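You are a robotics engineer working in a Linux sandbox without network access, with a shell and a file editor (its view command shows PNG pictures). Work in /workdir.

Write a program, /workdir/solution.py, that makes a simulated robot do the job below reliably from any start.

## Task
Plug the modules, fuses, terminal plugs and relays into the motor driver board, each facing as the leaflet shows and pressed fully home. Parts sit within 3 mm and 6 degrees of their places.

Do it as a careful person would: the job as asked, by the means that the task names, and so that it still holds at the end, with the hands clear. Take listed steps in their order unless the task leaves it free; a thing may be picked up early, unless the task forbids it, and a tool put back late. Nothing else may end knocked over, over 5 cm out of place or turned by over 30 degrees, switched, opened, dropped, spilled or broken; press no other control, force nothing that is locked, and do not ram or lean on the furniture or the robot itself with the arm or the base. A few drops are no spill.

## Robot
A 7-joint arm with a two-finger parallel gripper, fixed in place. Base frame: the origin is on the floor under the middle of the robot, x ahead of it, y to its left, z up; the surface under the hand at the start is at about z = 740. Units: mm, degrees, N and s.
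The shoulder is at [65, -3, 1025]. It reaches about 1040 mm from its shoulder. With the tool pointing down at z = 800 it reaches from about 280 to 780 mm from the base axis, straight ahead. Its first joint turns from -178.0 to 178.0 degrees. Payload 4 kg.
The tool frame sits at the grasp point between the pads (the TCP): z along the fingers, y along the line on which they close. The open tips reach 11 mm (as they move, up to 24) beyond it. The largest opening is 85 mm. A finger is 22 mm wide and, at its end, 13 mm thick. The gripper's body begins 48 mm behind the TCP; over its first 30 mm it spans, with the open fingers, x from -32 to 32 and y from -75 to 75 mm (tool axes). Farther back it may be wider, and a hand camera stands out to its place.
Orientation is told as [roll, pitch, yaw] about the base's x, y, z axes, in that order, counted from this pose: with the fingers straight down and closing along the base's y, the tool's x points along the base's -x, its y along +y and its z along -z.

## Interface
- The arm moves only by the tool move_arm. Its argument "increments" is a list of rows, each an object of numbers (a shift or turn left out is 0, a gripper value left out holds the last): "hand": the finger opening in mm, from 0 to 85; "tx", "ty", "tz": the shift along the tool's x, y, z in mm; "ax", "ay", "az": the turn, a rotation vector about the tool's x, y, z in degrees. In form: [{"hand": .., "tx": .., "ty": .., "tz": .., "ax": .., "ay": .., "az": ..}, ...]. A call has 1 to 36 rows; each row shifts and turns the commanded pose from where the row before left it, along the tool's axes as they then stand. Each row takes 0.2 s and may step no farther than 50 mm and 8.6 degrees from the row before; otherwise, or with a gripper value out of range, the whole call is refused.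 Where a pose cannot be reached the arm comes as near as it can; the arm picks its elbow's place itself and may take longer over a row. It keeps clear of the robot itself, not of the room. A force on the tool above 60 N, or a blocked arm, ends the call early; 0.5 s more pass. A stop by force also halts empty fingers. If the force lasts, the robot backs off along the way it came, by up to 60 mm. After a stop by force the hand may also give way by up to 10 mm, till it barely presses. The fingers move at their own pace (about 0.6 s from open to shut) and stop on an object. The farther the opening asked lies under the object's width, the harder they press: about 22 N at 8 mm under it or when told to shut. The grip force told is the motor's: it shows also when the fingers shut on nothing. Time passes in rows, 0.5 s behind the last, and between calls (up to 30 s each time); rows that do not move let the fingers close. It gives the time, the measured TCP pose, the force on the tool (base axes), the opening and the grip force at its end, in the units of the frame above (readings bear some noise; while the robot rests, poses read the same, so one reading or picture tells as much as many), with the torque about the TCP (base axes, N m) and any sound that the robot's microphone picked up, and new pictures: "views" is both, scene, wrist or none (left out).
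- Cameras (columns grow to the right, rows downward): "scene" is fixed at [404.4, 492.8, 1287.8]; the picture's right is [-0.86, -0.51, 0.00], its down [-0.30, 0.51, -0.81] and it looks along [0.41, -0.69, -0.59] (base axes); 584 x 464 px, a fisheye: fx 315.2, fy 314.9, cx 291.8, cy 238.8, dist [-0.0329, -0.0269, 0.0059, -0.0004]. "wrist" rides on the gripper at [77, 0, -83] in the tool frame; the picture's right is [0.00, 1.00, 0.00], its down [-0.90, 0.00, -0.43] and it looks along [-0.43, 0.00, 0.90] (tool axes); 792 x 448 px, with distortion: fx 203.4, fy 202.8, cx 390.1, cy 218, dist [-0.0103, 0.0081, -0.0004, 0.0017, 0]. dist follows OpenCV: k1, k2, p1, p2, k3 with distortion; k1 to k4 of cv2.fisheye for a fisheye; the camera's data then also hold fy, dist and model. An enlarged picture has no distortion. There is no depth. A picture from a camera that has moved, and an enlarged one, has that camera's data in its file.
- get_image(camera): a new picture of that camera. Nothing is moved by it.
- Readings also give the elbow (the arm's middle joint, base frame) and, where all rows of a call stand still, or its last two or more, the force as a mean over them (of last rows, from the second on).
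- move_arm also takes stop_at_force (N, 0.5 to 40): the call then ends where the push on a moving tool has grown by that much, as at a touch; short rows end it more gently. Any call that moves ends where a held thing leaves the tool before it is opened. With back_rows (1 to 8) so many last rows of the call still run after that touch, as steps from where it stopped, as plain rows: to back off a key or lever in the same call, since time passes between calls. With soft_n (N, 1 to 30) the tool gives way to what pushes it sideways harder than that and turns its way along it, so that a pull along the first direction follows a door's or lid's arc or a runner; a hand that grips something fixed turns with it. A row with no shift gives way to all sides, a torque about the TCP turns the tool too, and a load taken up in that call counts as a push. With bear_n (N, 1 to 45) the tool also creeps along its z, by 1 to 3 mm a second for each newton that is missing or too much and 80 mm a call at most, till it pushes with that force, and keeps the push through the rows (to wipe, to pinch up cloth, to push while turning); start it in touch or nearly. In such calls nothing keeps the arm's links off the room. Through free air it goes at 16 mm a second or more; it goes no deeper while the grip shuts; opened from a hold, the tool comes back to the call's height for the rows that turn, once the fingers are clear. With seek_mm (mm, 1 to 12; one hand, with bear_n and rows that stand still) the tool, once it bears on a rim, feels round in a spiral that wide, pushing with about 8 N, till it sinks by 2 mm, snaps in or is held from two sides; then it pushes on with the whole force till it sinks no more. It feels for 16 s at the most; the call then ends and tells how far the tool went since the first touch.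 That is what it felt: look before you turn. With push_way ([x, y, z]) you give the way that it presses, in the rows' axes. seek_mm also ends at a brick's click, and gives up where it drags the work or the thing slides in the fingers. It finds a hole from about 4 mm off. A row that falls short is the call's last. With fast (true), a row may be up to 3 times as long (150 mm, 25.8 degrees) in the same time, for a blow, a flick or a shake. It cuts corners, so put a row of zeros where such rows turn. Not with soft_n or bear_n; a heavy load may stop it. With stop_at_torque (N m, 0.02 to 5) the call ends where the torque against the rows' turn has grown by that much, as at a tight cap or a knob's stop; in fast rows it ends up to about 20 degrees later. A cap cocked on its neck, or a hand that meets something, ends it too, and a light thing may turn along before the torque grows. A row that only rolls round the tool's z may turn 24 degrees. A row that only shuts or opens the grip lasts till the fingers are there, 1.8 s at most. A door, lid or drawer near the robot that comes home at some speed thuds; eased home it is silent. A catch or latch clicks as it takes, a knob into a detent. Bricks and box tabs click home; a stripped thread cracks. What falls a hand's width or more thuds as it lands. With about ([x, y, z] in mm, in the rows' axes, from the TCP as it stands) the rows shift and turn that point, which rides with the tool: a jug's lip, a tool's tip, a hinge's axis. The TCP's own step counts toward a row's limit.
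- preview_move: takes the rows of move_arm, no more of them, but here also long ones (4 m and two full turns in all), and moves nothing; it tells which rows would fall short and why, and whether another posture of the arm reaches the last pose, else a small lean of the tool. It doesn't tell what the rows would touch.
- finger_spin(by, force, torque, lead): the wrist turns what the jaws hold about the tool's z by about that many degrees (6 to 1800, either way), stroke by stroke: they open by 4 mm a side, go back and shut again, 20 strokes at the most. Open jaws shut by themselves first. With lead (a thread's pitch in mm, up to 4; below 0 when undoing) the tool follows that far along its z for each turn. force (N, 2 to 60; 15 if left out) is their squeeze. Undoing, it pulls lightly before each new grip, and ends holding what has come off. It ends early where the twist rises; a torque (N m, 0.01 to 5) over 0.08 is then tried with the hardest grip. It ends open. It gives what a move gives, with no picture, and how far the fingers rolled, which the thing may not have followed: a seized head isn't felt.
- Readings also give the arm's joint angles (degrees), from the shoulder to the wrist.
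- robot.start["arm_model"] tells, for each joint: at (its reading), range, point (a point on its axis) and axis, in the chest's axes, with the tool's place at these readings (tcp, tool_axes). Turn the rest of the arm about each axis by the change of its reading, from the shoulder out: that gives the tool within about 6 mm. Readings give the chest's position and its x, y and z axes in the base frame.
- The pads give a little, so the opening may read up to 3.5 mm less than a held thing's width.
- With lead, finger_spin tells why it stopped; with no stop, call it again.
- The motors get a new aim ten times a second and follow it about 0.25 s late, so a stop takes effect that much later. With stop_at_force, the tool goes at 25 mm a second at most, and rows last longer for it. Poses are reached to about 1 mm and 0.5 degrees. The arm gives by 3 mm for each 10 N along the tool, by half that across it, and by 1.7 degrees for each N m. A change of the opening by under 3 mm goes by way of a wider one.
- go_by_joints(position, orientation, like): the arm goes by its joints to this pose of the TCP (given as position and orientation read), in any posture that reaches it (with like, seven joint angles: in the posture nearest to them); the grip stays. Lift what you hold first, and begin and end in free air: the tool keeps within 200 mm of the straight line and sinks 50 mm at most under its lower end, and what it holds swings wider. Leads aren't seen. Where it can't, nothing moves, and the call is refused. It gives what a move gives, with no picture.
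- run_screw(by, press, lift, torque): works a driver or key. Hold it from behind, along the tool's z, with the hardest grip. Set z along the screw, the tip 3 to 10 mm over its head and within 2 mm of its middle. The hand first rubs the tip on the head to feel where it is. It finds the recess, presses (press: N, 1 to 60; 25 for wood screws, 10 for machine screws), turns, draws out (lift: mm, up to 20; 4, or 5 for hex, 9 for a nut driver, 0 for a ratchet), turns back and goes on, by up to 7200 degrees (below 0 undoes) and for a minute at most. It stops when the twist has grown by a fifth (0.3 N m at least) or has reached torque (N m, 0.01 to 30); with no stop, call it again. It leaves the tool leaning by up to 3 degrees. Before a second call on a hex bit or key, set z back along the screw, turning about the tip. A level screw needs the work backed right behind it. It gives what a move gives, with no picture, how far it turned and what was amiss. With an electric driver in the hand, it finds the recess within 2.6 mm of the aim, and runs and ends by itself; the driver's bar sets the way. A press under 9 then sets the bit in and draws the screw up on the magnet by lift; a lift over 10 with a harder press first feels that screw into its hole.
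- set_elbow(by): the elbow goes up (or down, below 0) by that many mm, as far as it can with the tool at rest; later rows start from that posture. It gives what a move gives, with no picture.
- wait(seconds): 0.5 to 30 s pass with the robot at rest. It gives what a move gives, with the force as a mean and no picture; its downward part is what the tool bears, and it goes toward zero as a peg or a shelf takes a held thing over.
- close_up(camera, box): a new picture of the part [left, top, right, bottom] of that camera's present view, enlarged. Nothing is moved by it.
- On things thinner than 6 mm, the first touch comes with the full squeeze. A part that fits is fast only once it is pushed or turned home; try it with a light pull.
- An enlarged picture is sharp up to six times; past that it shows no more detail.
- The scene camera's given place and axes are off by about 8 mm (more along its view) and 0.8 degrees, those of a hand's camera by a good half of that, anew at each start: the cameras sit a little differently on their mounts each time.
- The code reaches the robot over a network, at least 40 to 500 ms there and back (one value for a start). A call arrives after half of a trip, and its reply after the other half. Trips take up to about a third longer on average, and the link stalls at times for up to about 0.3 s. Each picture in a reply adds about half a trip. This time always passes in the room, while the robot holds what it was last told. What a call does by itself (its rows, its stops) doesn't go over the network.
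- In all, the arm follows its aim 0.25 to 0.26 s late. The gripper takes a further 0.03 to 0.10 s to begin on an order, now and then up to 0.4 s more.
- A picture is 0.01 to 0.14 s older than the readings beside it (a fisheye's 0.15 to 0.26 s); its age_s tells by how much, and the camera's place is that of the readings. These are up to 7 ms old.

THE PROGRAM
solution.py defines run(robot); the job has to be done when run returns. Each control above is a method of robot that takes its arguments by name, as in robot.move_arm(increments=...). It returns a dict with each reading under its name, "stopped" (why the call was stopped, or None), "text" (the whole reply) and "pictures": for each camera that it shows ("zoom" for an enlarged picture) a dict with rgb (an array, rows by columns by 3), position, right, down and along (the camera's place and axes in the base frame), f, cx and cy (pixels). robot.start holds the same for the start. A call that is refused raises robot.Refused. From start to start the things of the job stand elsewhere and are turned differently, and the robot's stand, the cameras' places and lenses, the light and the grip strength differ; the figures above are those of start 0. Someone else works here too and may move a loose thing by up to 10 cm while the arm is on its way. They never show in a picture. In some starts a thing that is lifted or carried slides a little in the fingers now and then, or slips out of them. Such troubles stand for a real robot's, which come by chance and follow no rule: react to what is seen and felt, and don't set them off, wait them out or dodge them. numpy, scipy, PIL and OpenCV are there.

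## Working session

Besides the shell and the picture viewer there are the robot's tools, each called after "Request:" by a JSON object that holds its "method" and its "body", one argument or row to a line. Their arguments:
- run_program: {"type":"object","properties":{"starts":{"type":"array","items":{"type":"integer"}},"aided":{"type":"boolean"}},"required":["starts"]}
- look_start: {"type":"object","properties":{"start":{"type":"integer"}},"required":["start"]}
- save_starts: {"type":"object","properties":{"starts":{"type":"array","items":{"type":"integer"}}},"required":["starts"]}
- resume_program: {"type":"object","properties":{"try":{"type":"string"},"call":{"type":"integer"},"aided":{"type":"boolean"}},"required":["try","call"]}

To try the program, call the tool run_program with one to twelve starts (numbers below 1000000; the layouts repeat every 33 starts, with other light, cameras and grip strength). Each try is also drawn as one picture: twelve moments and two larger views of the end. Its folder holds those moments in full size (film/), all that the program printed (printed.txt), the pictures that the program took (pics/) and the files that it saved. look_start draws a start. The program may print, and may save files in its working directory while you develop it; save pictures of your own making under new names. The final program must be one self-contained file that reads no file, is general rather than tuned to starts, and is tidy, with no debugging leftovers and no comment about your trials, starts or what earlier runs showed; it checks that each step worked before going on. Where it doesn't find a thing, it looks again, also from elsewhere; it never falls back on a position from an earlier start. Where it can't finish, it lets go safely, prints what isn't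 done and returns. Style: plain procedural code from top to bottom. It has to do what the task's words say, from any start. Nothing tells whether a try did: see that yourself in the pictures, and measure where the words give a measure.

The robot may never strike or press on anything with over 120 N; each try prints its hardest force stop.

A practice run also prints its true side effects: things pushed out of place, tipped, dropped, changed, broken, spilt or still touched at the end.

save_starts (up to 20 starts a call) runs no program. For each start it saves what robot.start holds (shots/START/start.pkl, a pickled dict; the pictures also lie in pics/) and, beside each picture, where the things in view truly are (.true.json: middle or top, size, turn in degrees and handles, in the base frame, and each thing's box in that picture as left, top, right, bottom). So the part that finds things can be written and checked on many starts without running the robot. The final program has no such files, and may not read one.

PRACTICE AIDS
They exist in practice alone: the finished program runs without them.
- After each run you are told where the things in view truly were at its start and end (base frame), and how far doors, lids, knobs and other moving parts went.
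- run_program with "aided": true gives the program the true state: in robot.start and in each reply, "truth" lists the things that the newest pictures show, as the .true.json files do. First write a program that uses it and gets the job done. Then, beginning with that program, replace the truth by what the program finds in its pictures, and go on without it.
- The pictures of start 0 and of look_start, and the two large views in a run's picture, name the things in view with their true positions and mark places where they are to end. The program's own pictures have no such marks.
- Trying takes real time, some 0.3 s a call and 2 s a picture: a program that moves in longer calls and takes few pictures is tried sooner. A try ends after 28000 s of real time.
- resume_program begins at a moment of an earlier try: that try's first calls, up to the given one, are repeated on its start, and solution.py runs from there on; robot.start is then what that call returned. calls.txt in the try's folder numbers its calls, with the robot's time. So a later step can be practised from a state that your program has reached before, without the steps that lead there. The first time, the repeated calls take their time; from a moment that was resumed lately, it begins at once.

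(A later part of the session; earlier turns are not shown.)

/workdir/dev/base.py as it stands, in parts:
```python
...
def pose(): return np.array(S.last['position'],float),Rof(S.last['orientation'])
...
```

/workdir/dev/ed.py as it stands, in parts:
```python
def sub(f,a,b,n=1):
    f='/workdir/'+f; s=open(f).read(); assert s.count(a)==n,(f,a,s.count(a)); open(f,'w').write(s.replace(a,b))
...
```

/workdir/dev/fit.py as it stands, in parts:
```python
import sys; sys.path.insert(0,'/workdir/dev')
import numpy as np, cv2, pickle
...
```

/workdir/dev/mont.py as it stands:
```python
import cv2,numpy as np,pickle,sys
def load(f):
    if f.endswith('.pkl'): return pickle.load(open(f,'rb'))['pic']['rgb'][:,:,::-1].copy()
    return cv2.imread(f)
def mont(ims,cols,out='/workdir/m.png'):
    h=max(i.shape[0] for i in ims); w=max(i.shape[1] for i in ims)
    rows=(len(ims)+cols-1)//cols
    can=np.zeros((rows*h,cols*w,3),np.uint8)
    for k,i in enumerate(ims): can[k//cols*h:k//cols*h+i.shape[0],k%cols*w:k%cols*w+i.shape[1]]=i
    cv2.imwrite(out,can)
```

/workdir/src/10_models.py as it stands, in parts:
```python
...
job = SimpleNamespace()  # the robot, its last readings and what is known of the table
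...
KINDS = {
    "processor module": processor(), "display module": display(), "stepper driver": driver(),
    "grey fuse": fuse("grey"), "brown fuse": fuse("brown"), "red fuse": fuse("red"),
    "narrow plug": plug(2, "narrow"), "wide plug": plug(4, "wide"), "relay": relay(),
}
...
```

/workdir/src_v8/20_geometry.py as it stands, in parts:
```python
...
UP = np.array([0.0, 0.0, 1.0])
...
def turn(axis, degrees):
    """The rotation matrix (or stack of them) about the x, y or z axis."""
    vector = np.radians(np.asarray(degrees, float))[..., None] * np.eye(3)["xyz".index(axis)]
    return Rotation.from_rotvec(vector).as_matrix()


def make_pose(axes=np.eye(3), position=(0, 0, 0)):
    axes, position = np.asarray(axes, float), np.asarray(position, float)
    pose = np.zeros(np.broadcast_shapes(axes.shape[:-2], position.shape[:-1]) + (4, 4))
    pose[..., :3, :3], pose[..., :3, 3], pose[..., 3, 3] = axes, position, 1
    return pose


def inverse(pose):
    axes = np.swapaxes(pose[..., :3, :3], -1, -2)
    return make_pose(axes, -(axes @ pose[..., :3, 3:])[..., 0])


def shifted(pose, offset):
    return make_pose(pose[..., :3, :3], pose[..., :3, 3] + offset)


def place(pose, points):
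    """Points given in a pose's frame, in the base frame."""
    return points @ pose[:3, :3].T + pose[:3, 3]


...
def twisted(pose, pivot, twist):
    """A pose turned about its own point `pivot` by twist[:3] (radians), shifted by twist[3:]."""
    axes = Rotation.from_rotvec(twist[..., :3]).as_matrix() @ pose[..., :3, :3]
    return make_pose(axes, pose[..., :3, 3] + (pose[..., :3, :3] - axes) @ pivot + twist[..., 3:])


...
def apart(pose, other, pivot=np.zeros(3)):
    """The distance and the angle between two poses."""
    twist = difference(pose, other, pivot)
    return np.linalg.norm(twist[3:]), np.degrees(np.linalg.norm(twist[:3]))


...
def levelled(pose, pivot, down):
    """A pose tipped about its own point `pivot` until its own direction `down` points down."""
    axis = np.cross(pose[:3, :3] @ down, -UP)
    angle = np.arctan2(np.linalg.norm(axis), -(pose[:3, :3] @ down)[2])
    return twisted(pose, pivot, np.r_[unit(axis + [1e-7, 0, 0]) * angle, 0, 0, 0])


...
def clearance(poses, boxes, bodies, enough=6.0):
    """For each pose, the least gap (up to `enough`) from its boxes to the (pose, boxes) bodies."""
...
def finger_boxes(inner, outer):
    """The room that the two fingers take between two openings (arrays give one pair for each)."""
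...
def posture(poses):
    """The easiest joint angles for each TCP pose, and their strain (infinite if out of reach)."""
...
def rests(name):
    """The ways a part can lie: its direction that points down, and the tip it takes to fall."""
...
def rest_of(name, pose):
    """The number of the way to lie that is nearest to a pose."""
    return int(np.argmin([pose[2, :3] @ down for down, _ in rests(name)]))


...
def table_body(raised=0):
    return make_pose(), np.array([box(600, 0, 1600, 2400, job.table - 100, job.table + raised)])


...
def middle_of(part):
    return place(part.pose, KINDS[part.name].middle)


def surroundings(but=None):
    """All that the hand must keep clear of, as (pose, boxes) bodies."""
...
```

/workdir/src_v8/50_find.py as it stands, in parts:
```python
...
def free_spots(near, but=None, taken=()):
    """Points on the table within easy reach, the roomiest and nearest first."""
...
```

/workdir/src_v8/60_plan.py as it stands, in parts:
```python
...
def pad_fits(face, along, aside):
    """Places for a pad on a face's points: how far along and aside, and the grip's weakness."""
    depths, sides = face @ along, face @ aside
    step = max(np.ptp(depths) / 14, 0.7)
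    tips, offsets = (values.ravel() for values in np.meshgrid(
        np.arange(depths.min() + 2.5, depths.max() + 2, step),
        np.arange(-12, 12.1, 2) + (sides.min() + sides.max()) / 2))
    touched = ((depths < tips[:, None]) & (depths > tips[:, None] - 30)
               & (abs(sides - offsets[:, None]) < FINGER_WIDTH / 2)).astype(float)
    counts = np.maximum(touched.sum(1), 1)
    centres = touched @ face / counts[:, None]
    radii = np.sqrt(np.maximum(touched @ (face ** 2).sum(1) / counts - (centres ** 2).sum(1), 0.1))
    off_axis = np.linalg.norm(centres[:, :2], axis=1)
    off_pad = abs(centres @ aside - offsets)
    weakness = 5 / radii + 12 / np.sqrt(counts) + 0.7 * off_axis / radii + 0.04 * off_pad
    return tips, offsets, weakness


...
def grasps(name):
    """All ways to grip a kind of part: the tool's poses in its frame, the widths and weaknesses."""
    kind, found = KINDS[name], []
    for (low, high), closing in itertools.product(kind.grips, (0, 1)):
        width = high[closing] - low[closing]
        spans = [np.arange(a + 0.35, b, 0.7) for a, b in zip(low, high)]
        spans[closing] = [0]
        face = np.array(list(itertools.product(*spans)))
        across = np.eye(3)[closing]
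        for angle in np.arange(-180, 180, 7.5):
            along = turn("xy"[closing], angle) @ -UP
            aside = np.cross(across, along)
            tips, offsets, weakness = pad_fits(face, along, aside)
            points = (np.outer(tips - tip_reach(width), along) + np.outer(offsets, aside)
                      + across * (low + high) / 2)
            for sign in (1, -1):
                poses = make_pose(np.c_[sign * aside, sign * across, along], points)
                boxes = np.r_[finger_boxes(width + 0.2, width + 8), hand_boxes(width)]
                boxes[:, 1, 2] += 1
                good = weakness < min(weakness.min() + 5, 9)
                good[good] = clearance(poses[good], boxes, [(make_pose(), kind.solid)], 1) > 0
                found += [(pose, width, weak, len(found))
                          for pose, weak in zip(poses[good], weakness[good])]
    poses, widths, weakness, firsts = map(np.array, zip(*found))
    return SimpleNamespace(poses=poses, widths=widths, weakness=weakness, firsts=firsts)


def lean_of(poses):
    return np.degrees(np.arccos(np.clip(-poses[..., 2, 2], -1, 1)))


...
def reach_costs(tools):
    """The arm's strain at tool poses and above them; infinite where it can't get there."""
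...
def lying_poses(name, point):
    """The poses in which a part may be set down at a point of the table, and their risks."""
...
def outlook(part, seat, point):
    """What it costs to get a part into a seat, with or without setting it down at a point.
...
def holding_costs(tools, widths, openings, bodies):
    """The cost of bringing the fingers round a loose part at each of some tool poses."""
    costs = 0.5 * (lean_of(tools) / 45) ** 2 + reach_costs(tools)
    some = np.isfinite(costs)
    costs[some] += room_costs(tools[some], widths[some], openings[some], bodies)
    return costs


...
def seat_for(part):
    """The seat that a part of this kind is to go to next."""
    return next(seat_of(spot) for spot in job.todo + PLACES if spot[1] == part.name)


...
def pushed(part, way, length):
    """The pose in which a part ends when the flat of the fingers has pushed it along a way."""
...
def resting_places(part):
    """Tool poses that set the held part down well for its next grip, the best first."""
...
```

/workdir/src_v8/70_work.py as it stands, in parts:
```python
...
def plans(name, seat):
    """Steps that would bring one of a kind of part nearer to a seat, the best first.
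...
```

```bash
cd /workdir && cat > dev/t40.py <<'EOF'
from lib import *
def load(run,n):
    for k,x in pickle.load(open(f'/workdir/runs/{run}/plan{n:02d}.pkl','rb')).items(): setattr(job,k,x)
    job.random=np.random.default_rng(0)
if __name__=='__main__':
  load('040_start65',3)
  part=[p for p in job.loose if p.name.startswith('proc')][0]
  print('in board frame',place(inverse(job.board),middle_of(part)), [(p.name,middle_of(p).round()) for p in job.loose if apart(p.pose,part.pose)[0]<120], job.board[:3,3], job.leaflet)
  print([(np.round(d,2),round(t,1)) for d,t in rests(part.name)])
  o=grasps(part.name); point=free_spots(middle_of(part),part)[0]; print('point',point)
  t0=time.time(); a=outlook(part,seat_for(part),point); print('outlook s',time.time()-t0)
  tools=part.pose@o.poses; bodies=surroundings(part)
  hc=holding_costs(tools,o.widths,o.widths+4,bodies); hf=holding_costs(tools,o.widths,o.widths+4,[table_body()]); rc=reach_costs(tools)
  rel=lean_of(o.poses); 
  print(a.values.reshape(-1,18).min(1))
  for f in np.unique(o.firsts):
    k=o.firsts==f
    if lean_of(tools[k][0])<66:
      print('w%.0f rel %.0f lean %.0f z%s n%d weak %.1f reach %.1f hold %.1f free %.1f aside %.1f both %.1f'%(o.widths[k][0],rel[k][0],lean_of(tools[k][0]),tools[k][0][:3,2],k.sum(),o.weakness[k].min(),rc[k].min(),hc[k].min(),hf[k].min(),a.aside[k].min(),(hf+a.aside)[k].min()))
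EOF
export OMP_NUM_THREADS=1; python3 dev/t40.py; grep -n "def rests" -A32 src/*.py
```

```text
in board frame [-217.8   102.75   -7.37] [('red fuse', array([739., 406., 741.])), ('relay', array([644., 252., 765.])), ('processor module', array([718., 293., 746.]))] [615.01  74.76 753.63] [[  0.05   1.     0.   824.79]
 [ -1.     0.05   0.    73.68]
 [  0.     0.     1.   739.82]
 [  0.     0.     0.     1.  ]]
[(array([-1., -0., -0.]), np.float64(2.0)), (array([-0.04, -0.  ,  1.  ]), np.float64(36.1)), (array([-0., -1.,  0.]), np.float64(12.0)), (array([ 0.,  0., -1.]), np.float64(44.5)), (array([ 0.,  1., -0.]), np.float64(12.0)), (array([ 1.,  0., -0.]), np.float64(2.0))]
point [433.33 319.85 740.03]
outlook s 1.1137101650238037
[  inf 14.24  5.16 10.84]
w45 rel 180 lean 2 z[-0.   -0.04 -1.  ] n39 weak 2.1 reach 1.0 hold inf free 1.4 aside inf both inf
w45 rel 180 lean 2 z[-0.   -0.04 -1.  ] n39 weak 2.1 reach 1.0 hold inf free 1.4 aside inf both inf
w45 rel 172 lean 8 z[ 0.13 -0.04 -0.99] n78 weak 2.1 reach 0.0 hold 0.0 free 0.0 aside inf both inf
w45 rel 172 lean 8 z[ 0.13 -0.04 -0.99] n78 weak 2.1 reach 0.0 hold 0.0 free 0.0 aside inf both inf
w45 rel 165 lean 15 z[ 0.26 -0.04 -0.97] n110 weak 2.1 reach 0.0 hold 0.2 free 0.2 aside inf both inf
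w45 rel 165 lean 15 z[ 0.26 -0.04 -0.97] n110 weak 2.1 reach 0.0 hold 0.2 free 0.2 aside inf both inf
w45 rel 158 lean 23 z[ 0.38 -0.04 -0.92] n131 weak 2.1 reach 0.1 hold 0.6 free 0.6 aside inf both inf
w45 rel 158 lean 23 z[ 0.38 -0.04 -0.92] n131 weak 2.1 reach 0.1 hold 0.6 free 0.6 aside inf both inf
w45 rel 150 lean 30 z[ 0.5  -0.04 -0.87] n144 weak 2.1 reach 0.4 hold 1.0 free 1.0 aside inf both inf
w45 rel 150 lean 30 z[ 0.5  -0.04 -0.87] n144 weak 2.1 reach 0.4 hold 1.0 free 1.0 aside inf both inf
w45 rel 142 lean 38 z[ 0.61 -0.04 -0.79] n141 weak 2.1 reach 1.3 hold inf free 2.1 aside 18.7 both inf
w45 rel 142 lean 38 z[ 0.61 -0.04 -0.79] n141 weak 2.1 reach 1.3 hold inf free 2.1 aside 17.6 both inf
w45 rel 135 lean 45 z[ 0.71 -0.03 -0.71] n140 weak 2.1 reach 2.6 hold inf free 4.0 aside 17.3 both inf
w45 rel 135 lean 45 z[ 0.71 -0.03 -0.71] n140 weak 2.1 reach 2.9 hold inf free 4.0 aside 17.3 both inf
w45 rel 128 lean 53 z[ 0.79 -0.03 -0.61] n131 weak 2.1 reach 1.1 hold inf free 2.5 aside 17.1 both inf
w45 rel 128 lean 53 z[ 0.79 -0.03 -0.61] n131 weak 2.1 reach 1.1 hold inf free inf aside 17.1 both inf
w45 rel 120 lean 60 z[ 0.87 -0.02 -0.5 ] n131 weak 2.1 reach 0.8 hold inf free 2.1 aside 16.9 both 22.2
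w45 rel 120 lean 60 z[ 0.87 -0.02 -0.5 ] n131 weak 2.1 reach 1.3 hold inf free inf aside 16.9 both inf
w45 rel 120 lean 60 z[-0.87 -0.02 -0.5 ] n132 weak 2.1 reach inf hold inf free inf aside 13.7 both inf
w45 rel 120 lean 60 z[-0.87 -0.02 -0.5 ] n132 weak 2.1 reach inf hold inf free inf aside 13.7 both inf
w45 rel 128 lean 53 z[-0.79 -0.02 -0.61] n131 weak 2.1 reach inf hold inf free inf aside 13.9 both inf
w45 rel 128 lean 53 z[-0.79 -0.02 -0.61] n131 weak 2.1 reach inf hold inf free inf aside 13.9 both inf
w45 rel 135 lean 45 z[-0.71 -0.03 -0.71] n140 weak 2.1 reach inf hold inf free inf aside 14.1 both inf
w45 rel 135 lean 45 z[-0.71 -0.03 -0.71] n140 weak 2.1 reach inf hold inf free inf aside 14.1 both inf
w45 rel 142 lean 38 z[-0.61 -0.03 -0.79] n141 weak 2.1 reach inf hold inf free inf aside 14.4 both inf
w45 rel 142 lean 38 z[-0.61 -0.03 -0.79] n141 weak 2.1 reach inf hold inf free inf aside 15.4 both inf
w45 rel 150 lean 30 z[-0.5  -0.04 -0.87] n144 weak 2.1 reach inf hold inf free inf aside inf both inf
w45 rel 150 lean 30 z[-0.5  -0.04 -0.87] n144 weak 2.1 reach inf hold inf free inf aside inf both inf
w45 rel 158 lean 23 z[-0.38 -0.04 -0.92] n132 weak 2.1 reach inf hold inf free inf aside inf both inf
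w45 rel 158 lean 23 z[-0.38 -0.04 -0.92] n132 weak 2.1 reach inf hold inf free inf aside inf both inf
w45 rel 165 lean 15 z[-0.26 -0.04 -0.97] n110 weak 2.1 reach inf hold inf free inf aside inf both inf
w45 rel 165 lean 15 z[-0.26 -0.04 -0.97] n110 weak 2.1 reach inf hold inf free inf aside inf both inf
w45 rel 172 lean 8 z[-0.13 -0.04 -0.99] n78 weak 2.1 reach inf hold inf free inf aside inf both inf
w45 rel 172 lean 8 z[-0.13 -0.04 -0.99] n78 weak 2.1 reach inf hold inf free inf aside inf both inf
w18 rel 180 lean 2 z[-0.   -0.04 -1.  ] n39 weak 1.8 reach inf hold inf free inf aside inf both inf
w18 rel 180 lean 2 z[-0.   -0.04 -1.  ] n39 weak 1.8 reach inf hold inf free inf aside inf both inf
w18 rel 172 lean 10 z[-0.   -0.17 -0.99] n132 weak 1.8 reach inf hold inf free inf aside inf both inf
w18 rel 172 lean 10 z[-0.   -0.17 -0.99] n132 weak 1.8 reach inf hold inf free inf aside inf both inf
w18 rel 165 lean 17 z[-0.   -0.3  -0.95] n139 weak 1.8 reach inf hold inf free inf aside inf both inf
w18 rel 165 lean 17 z[-0.   -0.3  -0.95] n139 weak 1.8 reach inf hold inf free inf aside inf both inf
w18 rel 158 lean 25 z[-0.   -0.42 -0.91] n128 weak 1.8 reach inf hold inf free inf aside inf both inf
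w18 rel 158 lean 25 z[-0.   -0.42 -0.91] n128 weak 1.8 reach inf hold inf free inf aside inf both inf
w18 rel 150 lean 32 z[-0.   -0.54 -0.84] n120 weak 1.7 reach inf hold inf free inf aside inf both inf
w18 rel 150 lean 32 z[-0.   -0.54 -0.84] n120 weak 1.7 reach inf hold inf free inf aside inf both inf
w18 rel 142 lean 40 z[-0.   -0.64 -0.77] n119 weak 1.6 reach inf hold inf free inf aside inf both inf
w18 rel 142 lean 40 z[-0.   -0.64 -0.77] n119 weak 1.6 reach inf hold inf free inf aside inf both inf
w18 rel 135 lean 47 z[-0.   -0.74 -0.68] n93 weak 1.5 reach inf hold inf free inf aside inf both inf
w18 rel 135 lean 47 z[-0.   -0.74 -0.68] n93 weak 1.5 reach inf hold inf free inf aside inf both inf
w18 rel 128 lean 55 z[-0.   -0.82 -0.57] n94 weak 1.4 reach inf hold inf free inf aside inf both inf
w18 rel 128 lean 55 z[-0.   -0.82 -0.57] n94 weak 1.4 reach inf hold inf free inf aside inf both inf
w18 rel 120 lean 62 z[-0.   -0.89 -0.46] n85 weak 1.7 reach inf hold inf free inf aside inf both inf
w18 rel 120 lean 62 z[-0.   -0.89 -0.46] n85 weak 1.7 reach inf hold inf free inf aside inf both inf
w18 rel 112 lean 65 z[ 0.    0.91 -0.42] n88 weak 1.7 reach 1.8 hold inf free inf aside inf both inf
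w18 rel 112 lean 65 z[ 0.    0.91 -0.42] n88 weak 1.7 reach 1.8 hold inf free 3.0 aside inf both inf
w18 rel 120 lean 58 z[ 0.    0.84 -0.54] n85 weak 1.7 reach 1.2 hold inf free inf aside inf both inf
w18 rel 120 lean 58 z[ 0.    0.84 -0.54] n85 weak 1.7 reach 1.2 hold inf free 2.2 aside inf both inf
w18 rel 128 lean 50 z[ 0.    0.77 -0.64] n94 weak 1.4 reach 1.0 hold inf free 1.8 aside inf both inf
w18 rel 128 lean 50 z[ 0.    0.77 -0.64] n94 weak 1.4 reach 1.0 hold inf free 1.8 aside inf both inf
w18 rel 135 lean 43 z[ 0.    0.68 -0.74] n94 weak 1.5 reach 0.7 hold inf free 1.3 aside inf both inf
w18 rel 135 lean 43 z[ 0.    0.68 -0.74] n94 weak 1.5 reach 0.7 hold inf free 1.3 aside inf both inf
w18 rel 142 lean 35 z[ 0.    0.57 -0.82] n120 weak 1.6 reach 0.5 hold inf free 0.9 aside inf both inf
w18 rel 142 lean 35 z[ 0.    0.57 -0.82] n120 weak 1.6 reach 0.5 hold inf free 0.9 aside inf both inf
w18 rel 150 lean 28 z[ 0.    0.46 -0.89] n120 weak 1.7 reach 0.3 hold inf free 0.5 aside inf both inf
w18 rel 150 lean 28 z[ 0.    0.46 -0.89] n120 weak 1.7 reach 0.3 hold inf free 0.5 aside inf both inf
w18 rel 158 lean 20 z[ 0.    0.34 -0.94] n128 weak 1.8 reach 0.1 hold inf free 0.2 aside inf both inf
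w18 rel 158 lean 20 z[ 0.    0.34 -0.94] n128 weak 1.8 reach 0.1 hold inf free 0.2 aside inf both inf
w18 rel 165 lean 13 z[ 0.    0.22 -0.98] n140 weak 1.8 reach 0.0 hold inf free 0.1 aside inf both inf
w18 rel 165 lean 13 z[ 0.    0.22 -0.98] n140 weak 1.8 reach 0.0 hold inf free 0.1 aside inf both inf
w18 rel 172 lean 5 z[ 0.    0.09 -1.  ] n132 weak 1.8 reach 0.0 hold 0.8 free 0.1 aside inf both inf
w18 rel 172 lean 5 z[ 0.    0.09 -1.  ] n132 weak 1.8 reach 0.0 hold 0.8 free 0.1 aside inf both inf
src/20_geometry.py:207:def rests(name):
src/20_geometry.py-208-    """The ways a part can lie: its direction that points down, and the tip it takes to fall."""
src/20_geometry.py-209-    kind = KINDS[name]
src/20_geometry.py-210-    volumes = np.prod(kind.solid[:, 1] - kind.solid[:, 0], axis=1)
src/20_geometry.py-211-    weight = volumes @ kind.solid.mean(1) / volumes.sum()
src/20_geometry.py-212-    found = []
src/20_geometry.py-213-    for plane in np.unique(ConvexHull(kind.hull).equations.round(6), axis=0):
src/20_geometry.py-214-        down, across = plane[:3], np.linalg.svd(plane[None, :3])[2][1:]
src/20_geometry.py-215-        feet = kind.hull[abs(kind.hull @ down + plane[3]) < 0.01]
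src/20_geometry.py-216-        margin = -ConvexHull((feet - weight) @ across.T).equations[:, 2].max()
src/20_geometry.py-217-        if margin > 0:
src/20_geometry.py-218-            found.append((down, np.degrees(np.arctan2(margin, -plane[3] - weight @ down))))
src/20_geometry.py-219-    return found
src/20_geometry.py-220-
src/20_geometry.py-221-
src/20_geometry.py-222-def twins(name, pose):
src/20_geometry.py-223-    """The poses in which a part is the same as at this one."""
src/20_geometry.py-224-    return [pose, pose @ make_pose(turn("z", 180))] if KINDS[name].symmetric else [pose]
src/20_geometry.py-225-
src/20_geometry.py-226-
src/20_geometry.py-227-def rest_of(name, pose):
src/20_geometry.py-228-    """The number of the way to lie that is nearest to a pose."""
src/20_geometry.py-229-    return int(np.argmin([pose[2, :3] @ down for down, _ in rests(name)]))
src/20_geometry.py-230-
src/20_geometry.py-231-
src/20_geometry.py-232-@lru_cache(maxsize=None)
src/20_geometry.py-233-def relief():
src/20_geometry.py-234-    """The fixture's height over the table in millimetre cells, with the board in the middle."""
src/20_geometry.py-235-    heights = np.zeros((241, 801), np.float32)
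src/20_geometry.py-236-    for low, high in FIXTURE.boxes:
src/20_geometry.py-237-        left, near = np.round(low[:2] + [401, 121]).astype(int)
src/20_geometry.py-238-        right, far = np.round(high[:2] + [400, 120]).astype(int)
src/20_geometry.py-239-        heights[near:far, left:right] = high[2] + BOARD_HEIGHT
```

```bash
cd /workdir && cat > dev/t41.py <<'EOF'
from t40 import *
load('040_start65',3)
part=[p for p in job.loose if p.name.startswith('proc')][0]
name=part.name; kind=KINDS[name]
o=grasps(name); point=free_spots(middle_of(part),part)[0]
lying,risks=lying_poses(name,point)
print(len(o.poses),risks[::18])
up=lying[0]
T=[table_body()]
def fc(pose):
    tools=pose@o.poses; c=np.zeros(len(tools))
    for w in set(o.widths):
        k=o.widths==w; c[k]=np.minimum(clearance(tools[k],finger_boxes(w,w+9),T,20),20)
    return c,lean_of(tools)
cu,lu=fc(up)
for side in (1,3):
    cs,ls=fc(lying[18*side])
    for f in np.unique(o.firsts):
        k=np.flatnonzero((o.firsts==f)&(cu>.35)&(lu<62)&(ls<66)&(o.widths>40))
        if len(k) and o.poses[f][0,1]>0:
            k=k[np.argsort(-cs[k])][:6]
            print('side',side,'pick lean %.0f set lean %.0f'%(lu[k[0]],ls[k[0]]),' | '.join('cu %.1f cs %.1f wk %.1f'%(cu[i],cs[i],o.weakness[i]) for i in k))
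EOF
export OMP_NUM_THREADS=1; python3 dev/t41.py; grep -n "def finger_boxes" -B14 -A22 src/*.py; sed -n '/=== PROC/,/=== DISP/p' runs/035_start42/log.txt | grep -E "plan_|pushed|SETBACK|FOUND proc|put_aside|measure_grip|FAILED|HEARD|edge_to" | cut -c1-190
```

```text
21656 [3.05 4.17 2.95 4.17]
side 1 pick lean 30 set lean 60 cu 0.4 cs -3.3 wk 6.9 | cu 0.7 cs -5.4 wk 6.7 | cu 1.1 cs -7.5 wk 6.5 | cu 0.4 cs -7.8 wk 5.3 | cu 1.4 cs -9.6 wk 6.9 | cu 0.7 cs -10.0 wk 5.7
side 1 pick lean 38 set lean 53 cu 0.5 cs -3.8 wk 7.1 | cu 1.0 cs -5.9 wk 7.1 | cu 0.9 cs -8.5 wk 6.4
side 1 pick lean 45 set lean 45 cu 1.0 cs -4.0 wk 7.1 | cu 1.0 cs -6.8 wk 6.1
side 1 pick lean 53 set lean 38 cu 1.1 cs -4.8 wk 6.6 | cu 0.4 cs -5.7 wk 5.8
side 1 pick lean 60 set lean 30 cu 0.6 cs 0.4 wk 6.8 | cu 1.2 cs -2.6 wk 6.6 | cu 0.6 cs -3.6 wk 5.5 | cu 0.6 cs -7.6 wk 6.7
side 3 pick lean 60 set lean 30 cu 0.6 cs 0.2 wk 6.7 | cu 1.2 cs -2.8 wk 6.5 | cu 0.6 cs -3.8 wk 5.6 | cu 0.6 cs -7.8 wk 6.8
side 3 pick lean 53 set lean 38 cu 1.1 cs -5.0 wk 6.7 | cu 0.4 cs -5.9 wk 5.8
side 3 pick lean 45 set lean 45 cu 1.0 cs -4.2 wk 7.0 | cu 1.0 cs -7.0 wk 6.1
side 3 pick lean 38 set lean 53 cu 0.5 cs -4.0 wk 7.0 | cu 1.0 cs -6.1 wk 7.0 | cu 0.9 cs -8.7 wk 6.5
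side 3 pick lean 30 set lean 60 cu 0.4 cs -3.5 wk 6.8 | cu 0.7 cs -5.6 wk 6.7 | cu 1.1 cs -7.7 wk 6.4 | cu 0.4 cs -8.0 wk 5.2 | cu 1.4 cs -9.8 wk 6.9 | cu 0.7 cs -10.2 wk 5.8
src/20_geometry.py-137-                         - own[:, last, None] * size[:, following]
src/20_geometry.py-138-                         - half[following] * size[:, :, last] - half[last] * size[:, :, following])
src/20_geometry.py-139-            sines = np.sqrt(np.maximum(1 - cos ** 2, 1e-9))
src/20_geometry.py-140-            crossings = np.where(sines > 0.1, crossings / sines, -np.inf)
src/20_geometry.py-141-            gap = np.max([own_faces.max(1), its_faces.max(1), crossings.max((1, 2))], axis=0)
src/20_geometry.py-142-            gaps[near] = np.minimum(gaps[near], gap)
src/20_geometry.py-143-    return gaps.reshape(-1, boxes.shape[-3]).min(1)
src/20_geometry.py-144-
src/20_geometry.py-145-
src/20_geometry.py-146-def tip_reach(opening):
src/20_geometry.py-147-    """How far the fingertips stand beyond the TCP; they swing out as the fingers shut."""
src/20_geometry.py-148-    return 24 - 57.15 + np.sqrt(57.15 ** 2 - (np.asarray(opening) / 2 - 5) ** 2)
src/20_geometry.py-149-
src/20_geometry.py-150-
src/20_geometry.py:151:def finger_boxes(inner, outer):
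src/20_geometry.py-152-    """The room that the two fingers take between two openings (arrays give one pair for each)."""
src/20_geometry.py-153-    inner, outer = np.broadcast_arrays(np.asarray(inner, float), np.asarray(outer, float))
src/20_geometry.py-154-    side = np.full(inner.shape, FINGER_WIDTH / 2)
src/20_geometry.py-155-    back, tip = tip_reach(outer) - FINGER_LENGTH, tip_reach(inner)
src/20_geometry.py-156-    near, far = inner / 2, outer / 2 + FINGER_THICKNESS
src/20_geometry.py-157-    boxes = np.array([[[-side, near, back], [side, far, tip]],
src/20_geometry.py-158-                      [[-side, -far, back], [side, -near, tip]]])
src/20_geometry.py-159-    return np.moveaxis(boxes, (0, 1, 2), (-3, -2, -1))
src/20_geometry.py-160-
src/20_geometry.py-161-
src/20_geometry.py-162-def hand_boxes(opening):
src/20_geometry.py-163-    """The hand behind its fingers."""
src/20_geometry.py-164-    knuckles = box(0, 0, 38, opening + 64, -48, tip_reach(opening) - 34)
src/20_geometry.py-165-    return np.r_[[knuckles], HAND]
src/20_geometry.py-166-
src/20_geometry.py-167-
src/20_geometry.py-168-def joint_angles(poses, roll):
src/20_geometry.py-169-    """Joint angles for TCP poses with the upper arm rolled by `roll`, and which are in range."""
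src/20_geometry.py-170-    axes = poses[:, :3, :3]
src/20_geometry.py-171-    roll = np.broadcast_to(np.asarray(roll, float), len(poses))
src/20_geometry.py-172-    wrist = poses[:, :3, 3] - WRIST * axes[:, :, 2] - job.shoulder
src/20_geometry.py-173-    cosine = ((wrist ** 2).sum(1) - UPPER_ARM ** 2 - FOREARM ** 2) / (2 * UPPER_ARM * FOREARM)
 327.9   plan_grip -> #1 processor module [454.  358.  746.5] tilt 178 yaw -100 cost 21.4 ASIDE w45 o54 lean 60/120 tried 0
 346.9    edge_to -> err [-0.4 -0.1 -0.5] Fz -0.9
 351.0    measure_grip -> processor module v47 agree 0.91 match 2.1 lead 17 r[ 2.  0. -0.] t[ 0.  -0.4  0.6] open 45.2  TRUE d[ 0.5 -0.3 -0.2] tilt -0 yaw -0
 360.2    measure_grip -> processor module v48 agree 0.94 match 0.1 lead 4 r[ 2.  0. -0.] t[ 0.2 -0.3  0.4] open 45.2  TRUE d[0.6 0.2 0.1] tilt -0 yaw +0
 377.0    inspect -> FOUND processor module [374.6 370.3 748.7] tilt 88 yaw -141 lead 132 TRUE d[-0.4  0.3 -0.3] tilt +0 yaw +0
 377.0   put_aside -> processor module [374.6 370.7 749.2] tilt 90 yaw -140
 377.0   plan_grip -> #2 processor module [374.6 370.3 748.7] tilt 88 yaw -141 cost 5.8  w45 o54 lean 58/30 tried 1
 409.1    edge_to -> err [0.6 0.1 0.6] Fz 0.9
 413.3    measure_grip -> processor module v52 agree 0.83 match 2.0 lead 163 r[-0.  0.  0.] t[ 0.  -0.5  0.1] open 46.0  TRUE d[ 0.2  0.2 -0.7] tilt -0 yaw +0
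 419.7     note -> HEARD None STOPPED stopped in row 17: the held thing left the tool; the commanded pose is now the measured on F [0.5, -3.5, -0.9] open 35.5
 419.7    travel SETBACK it slipped out of the fingers short 0
 480.1     inspect -> FOUND processor module [465.  281.3 747.1] tilt 173 yaw -142 lead 12 TRUE d[-0.   0.3  0.1] tilt +0 yaw +0
 480.1   plan_grip -> #3 processor module [465.  281.3 747.1] tilt 173 yaw -142 cost 24.7 ASIDE w45 o54 lean 3/172 tried 2
 525.9    edge_to -> err [0.6 0.4 0.1] Fz -1.0
 529.1   pick SETBACK the fingers didn't close on it as planned 
 586.0   inspect -> FOUND processor module [465.1 282.  746.8] tilt 174 yaw -141 lead 31 TRUE d[ 0.1  0.  -0.2] tilt -0 yaw +0
 586.0   plan_grip -> #4 processor module [465.1 282.  746.8] tilt 174 yaw -141 cost 26.8 ASIDE w45 o54 lean 10/165 tried 3
 625.3    edge_to -> err [ 0.4 -0.2  0.7] Fz 0.3
 628.7   pick SETBACK the fingers didn't close on it as planned 
 689.4   inspect -> FOUND processor module [464.8 281.7 747.1] tilt 174 yaw -143 lead 36 TRUE d[-0.2 -0.3  0.1] tilt -0 yaw +0
 689.4   plan_grip -> #5 processor module [464.8 281.7 747.1] tilt 174 yaw -143 cost 26.0 ASIDE w45 o54 lean 13/173 tried 4
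 733.4    edge_to -> err [-0.4  0.2  0.5] Fz 0.8
 736.5   pick SETBACK the fingers didn't close on it as planned 
 804.1   inspect -> FOUND processor module [465.1 281.6 746.9] tilt 173 yaw -143 lead 11 TRUE d[ 0.1 -0.4 -0.1] tilt -1 yaw +0
 804.1   plan_grip -> #6 processor module [465.1 281.6 746.9] tilt 173 yaw -143 cost 29.6 ASIDE w45 o54 lean 9/165 tried 5
 847.9    edge_to -> err [-0.2  0.  -0.2] Fz -0.4
 852.0    measure_grip -> processor module v74 agree 0.85 match 2.2 lead 114 r[ 0. -1.  0.] t[-0.  -0.1 -0.4] open 44.1  TRUE d[ 0.5 -1.   1. ] tilt -1 yaw +0
 857.8    measure_grip -> processor module v75 agree 0.89 match 1.7 lead -2 r[ 0. -1.  0.] t[ 0.  -0.1 -0.3] open 44.1  TRUE d[ 0.8 -0.2  0.6] tilt +0 yaw +0
 876.0    inspect -> FOUND processor module [374.7 372.7 746.7] tilt 178 yaw -160 lead 75 TRUE d[-0.3 -0.3  0.7] tilt -0 yaw -0
 876.0   put_aside -> processor module [375.2 372.4 746.9] tilt 178 yaw -160
 876.0   plan_grip -> #7 processor module [374.7 372.7 746.7] tilt 178 yaw -160 cost 19.3 ASIDE w45 o54 lean 45/135 tried 6
 903.1    edge_to -> err [ 0.6 -0.2  0.2] Fz -0.3
 907.2    measure_grip -> processor module v79 agree 0.87 match 1.6 lead 63 r[-2.  0.  3.] t[-1.6  0.  -1.1] open 45.0 SLID TRUE d[0.1 0.6 0.6] tilt +0 yaw -1
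 914.5    measure_grip -> processor module v80 agree 0.81 match 2.0 lead 151 r[ 0. -0.  0.] t[-0.2 -0.2  0.3] open 45.0  TRUE d[ 0.4 -0.2  0.2] tilt +0 yaw +0
 934.0    inspect -> FOUND processor module [376.4 369.4 748.9] tilt 88 yaw -140 lead 141 TRUE d[ 0.4  0.4 -0.1] tilt +0 yaw +0
 934.0   put_aside -> processor module [376.2 369.6 749.2] tilt 90 yaw -140
 934.0   plan_grip -> #8 processor module [376.4 369.4 748.9] tilt 88 yaw -140 cost 8.8  w45 o54 lean 58/30 tried 7
 964.3    edge_to -> err [ 0.9 -0.4  0.3] Fz 0.0
 968.4    measure_grip -> processor module v84 agree 0.83 match 2.2 lead 241 r[-0. -0. -0.] t[ 0.9 -0.5  0.7] open 46.2  TRUE d[-0.1  0.5  0.1] tilt +0 yaw -0
 977.1    measure_grip -> processor module v85 agree 0.85 match 1.6 lead 184 r[-1. -0. -0.] t[ 0.9 -0.5  0.9] open 46.2  TRUE d[-0.2  0.   0.1] tilt +0 yaw +0
 983.6    edge_to -> err [-0.3  0.5 -0.4] Fz 0.1
```

```bash
cd /workdir && cat > dev/chain.py <<'EOF'
"""idealised planning chain: usage chain.py seed count [kind substring] [rest]"""
from t40 import *
seed,count=int(sys.argv[1]),int(sys.argv[2]); only=sys.argv[3] if len(sys.argv)>3 else ''; onlyrest=int(sys.argv[4]) if len(sys.argv)>4 else None
R=np.random.default_rng(seed)
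states=[('040_start65',3),('035_start42',1),('035_start33',1),('035_start51',1),('035_start75',1),('034_start44',1),('034_start69',1)]
def lie(name,down,xy,yaw):
    kind=KINDS[name]
    pose=make_pose(turn('z',yaw),[*xy,0])@levelled(make_pose(position=-kind.middle),kind.middle,down)
    pose=shifted(pose,(job.table-place(pose,kind.hull)[:,2].min()+R.uniform(-.3,.5))*UP)
    return pose
for name in KINDS:
    if only not in name or name in('brown fuse','red fuse'): continue
    for ri,(down,tip) in enumerate(rests(name)):
        if tip<5 or (onlyrest is not None and ri!=onlyrest): continue
        out=[]
        for c in range(count):
            load(*states[R.integers(len(states))]); job.toppled=Counter()
            part=[p for p in job.loose if p.name==name][0]; part.tried=[]
            while True:
                xy=np.array([R.uniform(320,790),job.board[1,3]+R.uniform(-450,450)])
                if not 380<np.hypot(*xy)<880: continue
                part.pose=lie(name,down,xy,R.uniform(0,360))
                if clearance(part.pose[None],KINDS[name].solid,surroundings(part)[1:])[0]>.5: break
            seat=seat_for(part); steps=''; p0=place(inverse(job.board),middle_of(part))[:2].round()
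            for k in range(8):
                plan=next(filter(None,plans(name,seat)),None)
                if plan is None: steps+='X'; break
                p=plan.part; o='' if p is part else "'"
                p.tried.append((inverse(p.pose)@plan.tool)[:3,:3])
                if plan.action=='plug' and p.name==name: steps+='P%.0f'%plan.cost+o; break
                if plan.action=='push':
                    p.pose=pushed(p,plan.way,plan.length); steps+='s'+o; continue
                p.grip=inverse(plan.tool)@p.pose; p.width=plan.width; job.tool=shifted(plan.tool,50*UP); p.pose=job.tool@p.grip; job.held=p
                job.reading['joint angles']=posture(job.tool[None])[0][0]
                t=next(resting_places(p),None); job.held=None
                if t is None: steps+='N'; break
                p.pose=twisted(t@p.grip,KINDS[p.name].middle,np.r_[0,0,R.normal()*.04,R.normal(size=2),R.uniform(-.3,.5)]); steps+='m%d(%.0f)'%(rest_of(p.name,p.pose),lean_of(plan.tool))+o
            else: steps+='!!'
            out.append(steps+(' @%s r%.0f'%(p0,np.hypot(*xy)) if ('X' in steps or '!' in steps or 'N' in steps or steps.count('s')>2) else ''))
        print(name,'rest',ri,down.round(1),'tip %.0f:'%tip,' | '.join(out),flush=True)
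EOF
export OMP_NUM_THREADS=1; (timeout 550 python3 dev/chain.py 1 6 proc 1 > /tmp/c1.txt 2>&1 &) ; timeout 550 python3 dev/chain.py 2 3 "" > /tmp/c2.txt 2>&1; cat /tmp/c1.txt /tmp/c2.txt
```

```text
processor module rest 1 [-0. -0.  1.] tip 36: m2(60)m3(60)P3 | sssm2(60)m3(45)P3 @[  13. -213.] r465 | ssssssss!! @[414. 137.] r824 | m2(60)P6 | sm2(60)P9 | ssssssm2(60)P8 @[ 444. -165.] r614
processor module rest 1 [-0. -0.  1.] tip 36: ssm2(60)P9 | ssssssss!! @[ 26. 189.] r761 | ssssm2(60)m3(60)P3 @[-346. -250.] r628
processor module rest 2 [-0. -1.  0.] tip 12: m2(0)m3(60)P3 | m3(37)P3 | m3(60)P3
processor module rest 3 [ 0.  0. -1.] tip 44: P3 | P3 | P3
processor module rest 4 [ 0.  1. -0.] tip 12: P8 | m4(0)P7 | m4(0)P6
display module rest 0 [-1. -0. -0.] tip 8: P8 | P5 | P5
display module rest 1 [ 0. -1.  0.] tip 21: m2(52)P2 | m2(45)P2 | m2(45)P2
display module rest 2 [ 0.  0. -1.] tip 28: P2 | P2 | P2
display module rest 3 [0. 0. 1.] tip 63: m0(45)P6 | m5(52)P6 | m5(38)P5
display module rest 4 [-0.  1. -0.] tip 21: P6 | m4(0)P5 | m4(0)P5
display module rest 5 [1. 0. 0.] tip 8: P7 | P5 | m5(0)P5
stepper driver rest 0 [-0.9 -0.   0.5] tip 34: P3' | P3' | m3(16)m4(30)m1(9)'P2'
stepper driver rest 1 [ 0.  -1.   0.2] tip 26: m2(51)P3 | P3' | P3'
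stepper driver rest 2 [-0. -0. -1.] tip 30: P3' | P3' | P2
```

```bash
cd /workdir && cp -r src src_v8_copy 2>/dev/null; ls -d src*; diff -r src src_v8 && rm -r src_v8_copy; cat dev/ed.py; cat > dev/t42.py <<'EOF'
from t40 import *
import lib
src=open('/workdir/src/60_plan.py').read()
load('040_start65',3)
for ostep,cap in((2,'min(weakness.min() + 5, 9)'),(2,'9'),(1,'min(weakness.min() + 5, 9)'),(1,'8'),(1,'9')):
    s=src.replace('np.arange(-12, 12.1, 2)','np.arange(-12, 12.1, %s)'%ostep).replace('min(weakness.min() + 5, 9)',cap)
    exec(compile(s,'x','exec'),vars(lib))
    print('##',ostep,cap,{n[:6]:(len(lib.grasps(n).poses),round(lib.grasps(n).weakness.min(),1)) for n in KINDS if n not in('red fuse','brown fuse')})
    name='processor module'; o=lib.grasps(name); lying,risks=lib.lying_poses(name,np.array([433,320,job.table]))
    def fc(pose):
        tools=pose@o.poses; c=np.zeros(len(tools))
        for w in set(o.widths):
            k=o.widths==w; c[k]=np.minimum(clearance(tools[k],finger_boxes(w,w+10),[table_body()],20),20)
        return c,lean_of(tools)
    cu,lu=fc(lying[0]); cs,ls=fc(lying[18])
    for f in np.unique(o.firsts):
        k=np.flatnonzero((o.firsts==f)&(cu>.35)&(cs>.35)&(lu<66)&(ls<66)&(o.widths>40))
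        if len(k) and o.poses[f][0,1]>0:
            k=k[np.argsort(o.weakness[k])][:6]
            print('pick lean %.0f set lean %.0f'%(lu[k[0]],ls[k[0]]),' | '.join('cu %.1f cs %.1f wk %.1f'%(cu[i],cs[i],o.weakness[i]) for i in k))
EOF
export OMP_NUM_THREADS=1; python3 dev/t42.py
```

```text
src
src_v1
src_v2
src_v3
src_v4
src_v5
src_v6
src_v7
src_v8
src_v8_copy
def sub(f,a,b,n=1):
    f='/workdir/'+f; s=open(f).read(); assert s.count(a)==n,(f,a,s.count(a)); open(f,'w').write(s.replace(a,b))
def cut(f,a,b,new):
    f='/workdir/'+f; s=open(f).read(); i=s.index(a); j=s.index(b,i) if b else len(s); open(f,'w').write(s[:i]+new+s[j:])
## 2 min(weakness.min() + 5, 9) {'proces': (21656, np.float64(1.4)), 'displa': (25452, np.float64(1.1)), 'steppe': (34100, np.float64(1.7)), 'grey f': (16880, np.float64(1.5)), 'narrow': (32572, np.float64(1.9)), 'wide p': (31872, np.float64(1.3)), 'relay': (25054, np.float64(0.8))}
pick lean 60 set lean 30 cu 0.6 cs 0.4 wk 6.8
## 2 9 {'proces': (23780, np.float64(1.4)), 'displa': (27656, np.float64(1.1)), 'steppe': (37226, np.float64(1.7)), 'grey f': (17548, np.float64(1.5)), 'narrow': (34072, np.float64(1.9)), 'wide p': (33560, np.float64(1.3)), 'relay': (26210, np.float64(0.8))}
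pick lean 53 set lean 38 cu 0.5 cs 1.1 wk 8.5
pick lean 60 set lean 30 cu 0.6 cs 0.4 wk 6.8 | cu 1.2 cs 1.4 wk 8.5
## 1 min(weakness.min() + 5, 9) {'proces': (42092, np.float64(1.4)), 'displa': (49180, np.float64(1.1)), 'steppe': (65936, np.float64(1.7)), 'grey f': (32610, np.float64(1.5)), 'narrow': (63004, np.float64(1.9)), 'wide p': (61598, np.float64(1.3)), 'relay': (48248, np.float64(0.8))}
pick lean 60 set lean 30 cu 0.6 cs 0.4 wk 6.8
## 1 8 {'proces': (44200, np.float64(1.4)), 'displa': (52056, np.float64(1.1)), 'steppe': (69254, np.float64(1.7)), 'grey f': (33366, np.float64(1.5)), 'narrow': (64658, np.float64(1.9)), 'wide p': (63818, np.float64(1.3)), 'relay': (49960, np.float64(0.8))}
pick lean 60 set lean 30 cu 0.6 cs 0.4 wk 6.8
## 1 9 {'proces': (46040, np.float64(1.4)), 'displa': (53396, np.float64(1.1)), 'steppe': (71836, np.float64(1.7)), 'grey f': (33802, np.float64(1.5)), 'narrow': (65708, np.float64(1.9)), 'wide p': (64716, np.float64(1.3)), 'relay': (50444, np.float64(0.8))}
pick lean 53 set lean 38 cu 0.5 cs 1.1 wk 8.5
pick lean 60 set lean 30 cu 0.6 cs 0.4 wk 6.8 | cu 1.2 cs 1.4 wk 8.5 | cu 0.9 cs 2.9 wk 8.9
```

```bash
cd /workdir && cat > /tmp/e1.py <<'EOF'
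import sys; sys.path.insert(0,'/workdir/dev')
from ed import *
sub('src/60_plan.py','''        across = np.eye(3)[closing]
''','''        across = np.eye(3)[closing]
        thin = min(high - low) < 3  # to tip a thin board over, a corner of the pads has to do
''')
sub('src/60_plan.py','good = weakness < min(weakness.min() + 5, 9)','good = weakness < (12 if thin else min(weakness.min() + 5, 9))')
EOF
python3 /tmp/e1.py; sed -i "s/^for ostep,cap in.*/for ostep,cap in((2,'9'),(1,'9')):/" dev/t42.py; export OMP_NUM_THREADS=1; python3 dev/t42.py | cut -c1-220
```

```text
## 2 9 {'proces': (25224, np.float64(1.4)), 'displa': (27656, np.float64(1.1)), 'steppe': (37226, np.float64(1.7)), 'grey f': (17548, np.float64(1.5)), 'narrow': (34072, np.float64(1.9)), 'wide p': (33560, np.float64(1.3
pick lean 45 set lean 45 cu 0.9 cs 1.6 wk 11.2
pick lean 53 set lean 38 cu 0.5 cs 1.1 wk 8.5 | cu 1.2 cs 1.9 wk 10.7
pick lean 60 set lean 30 cu 0.6 cs 0.4 wk 6.8 | cu 1.2 cs 1.4 wk 8.5 | cu 0.6 cs 4.4 wk 10.0 | cu 1.8 cs 2.4 wk 11.4
## 1 9 {'proces': (48804, np.float64(1.4)), 'displa': (53396, np.float64(1.1)), 'steppe': (71836, np.float64(1.7)), 'grey f': (33802, np.float64(1.5)), 'narrow': (65708, np.float64(1.9)), 'wide p': (64716, np.float64(1.3
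pick lean 45 set lean 45 cu 0.9 cs 1.6 wk 11.2 | cu 1.6 cs 0.9 wk 12.0
pick lean 53 set lean 38 cu 0.5 cs 1.1 wk 8.5 | cu 0.4 cs 2.5 wk 10.0 | cu 1.3 cs 0.5 wk 10.1 | cu 1.2 cs 1.9 wk 10.7
pick lean 60 set lean 30 cu 0.6 cs 0.4 wk 6.8 | cu 1.2 cs 1.4 wk 8.5 | cu 0.9 cs 2.9 wk 8.9 | cu 0.6 cs 4.4 wk 10.0 | cu 1.5 cs 3.9 wk 10.9 | cu 1.8 cs 2.4 wk 11.4
```

```bash
cd /workdir && export OMP_NUM_THREADS=1; (timeout 570 python3 dev/chain.py 1 14 proc 1 > /tmp/c1.txt 2>&1 &) ; cat > dev/t43.py <<'EOF'
from t40 import *
load('040_start65',3); job.toppled=Counter()
for name in KINDS:
    part=[p for p in job.loose if p.name==name][0]
    a=outlook(part,seat_for(part),np.array([433,320,job.table]))
    print(name,[(d.round(1).tolist(),round(t)) for d,t in rests(name) if t>7],a.values.reshape(-1,18).min(1),np.isfinite(a.values.reshape(-1,18)).sum(1))
EOF
python3 dev/t43.py; timeout 480 python3 dev/chain.py 2 4 "plug" > /tmp/c2.txt 2>&1; cat /tmp/c1.txt /tmp/c2.txt
```

```text
processor module [([-0.0, -0.0, 1.0], 36), ([-0.0, -1.0, 0.0], 12), ([0.0, 0.0, -1.0], 44), ([0.0, 1.0, -0.0], 12)] [22.33 14.24  5.16 10.84] [16 18 18 18]
display module [([-1.0, -0.0, -0.0], 8), ([0.0, -1.0, 0.0], 21), ([0.0, 0.0, -1.0], 28), ([0.0, 0.0, 1.0], 63), ([-0.0, 1.0, -0.0], 21), ([1.0, 0.0, 0.0], 8)] [ 9.86 11.04  4.6  16.41  7.81  9.85] [18 18 18 18 18 18]
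stepper driver [([-0.9, -0.0, 0.5], 34), ([0.0, -1.0, 0.2], 26), ([-0.0, -0.0, -1.0], 30), ([-0.0, -0.0, 1.0], 23), ([-0.0, 1.0, 0.2], 26), ([1.0, 0.0, 0.2], 20)] [  inf 14.19  5.17 18.57 12.4  12.02] [ 0 12 18 18 18 18]
grey fuse [([-1.0, -0.0, -0.0], 14), ([0.0, -1.0, -0.1], 59), ([-0.0, -0.0, 1.0], 23), ([-0.0, 1.0, -0.1], 59), ([1.0, -0.0, 0.0], 14)] [  inf 11.28   inf 11.32   inf] [ 0 18  0 18  0]
brown fuse [([-1.0, -0.0, -0.0], 14), ([0.0, -1.0, -0.1], 59), ([-0.0, -0.0, 1.0], 23), ([-0.0, 1.0, -0.1], 59), ([1.0, -0.0, 0.0], 14)] [  inf 12.12   inf 12.12   inf] [ 0 18  0 18  0]
red fuse [([-1.0, -0.0, -0.0], 14), ([0.0, -1.0, -0.1], 59), ([-0.0, -0.0, 1.0], 23), ([-0.0, 1.0, -0.1], 59), ([1.0, -0.0, 0.0], 14)] [  inf 10.58   inf 10.69   inf] [ 0 18  0 18  0]
narrow plug [([-1.0, -0.0, -0.0], 36), ([0.0, -1.0, 0.0], 27), ([-0.0, -0.8, -0.6], 9), ([0.0, 0.0, -1.0], 8), ([-0.0, -0.0, 1.0], 32), ([-0.0, 1.0, -0.0], 30), ([1.0, -0.0, 0.0], 36)] [ 9.74 10.27  7.68  7.02 18.55 10.46  9.74] [18 18 18 18 18 18 18]
wide plug [([-1.0, -0.0, -0.0], 20), ([0.0, -1.0, 0.0], 26), ([-0.0, -0.8, -0.6], 9), ([0.0, 0.0, -1.0], 8), ([-0.0, -0.0, 1.0], 38), ([-0.0, 1.0, -0.0], 29), ([1.0, -0.0, 0.0], 20)] [ 9.8  12.44  7.56  6.31 16.71  9.55  9.33] [18 18 18 18 18 18 18]
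relay [([-1.0, -0.0, -0.0], 52), ([0.0, -1.0, 0.0], 38), ([-0.0, -0.0, -1.0], 14), ([-0.0, -0.0, 1.0], 31), ([0.0, 1.0, -0.0], 38), ([1.0, -0.0, -0.0], 52)] [ 7.01 10.03  4.71 12.95  6.9   8.26] [18 16 18 18 18 18]
processor module rest 1 [-0. -0.  1.] tip 36: m4(53)P7 | m4(38)P7 | m4(53)P7 | m4(60)P7 | m4(45)P7 | m4(60)P7 | m4(60)P7 | m4(45)P7 | m1(2)m4(60)P7 | m4(45)P7 | m4(60)P7 | m4(60)P7 | m4(45)P7 | m2(45)P7
narrow plug rest 0 [-1. -0. -0.] tip 36: P9 | P11 | sssP10 @[-248.  173.] r828 | m0(0)P7
narrow plug rest 1 [ 0. -1.  0.] tip 27: m2(23)P3 | m2(30)P3 | m1(0)P5 | m2(8)P4
narrow plug rest 2 [-0.  -0.8 -0.6] tip 9: P4 | P5 | P8 | P4
narrow plug rest 3 [ 0.  0. -1.] tip 8: P3 | P3 | P3 | P3
narrow plug rest 4 [-0. -0.  1.] tip 32: m5(38)P7 | m4(0)m1(45)P6 | m4(23)m1(60)P6 | m1(38)P6
narrow plug rest 5 [-0.  1. -0.] tip 30: m5(0)P8 | P7 | sm5(0)m3(37)P3 | P7
narrow plug rest 6 [ 1. -0.  0.] tip 36: m6(0)P7 | P10 | P8 | m6(0)P7
wide plug rest 0 [-1. -0. -0.] tip 20: P9 | P2' | P2' | P2'
wide plug rest 1 [ 0. -1.  0.] tip 26: P2' | P2' | P2' | m2(8)P2'
wide plug rest 2 [-0.  -0.8 -0.6] tip 9: P4 | P2' | P2' | P2'
wide plug rest 3 [ 0.  0. -1.] tip 8: P2 | P2' | P2' | P2'
wide plug rest 4 [-0. -0.  1.] tip 38: P2' | P2' | m1(45)P2' | P2'
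wide plug rest 5 [-0.  1. -0.] tip 29: P9 | P2' | m5(8)P2' | P10
wide plug rest 6 [ 1. -0.  0.] tip 20: m6(0)P2' | P2' | m6(15)P2' | P2'
```

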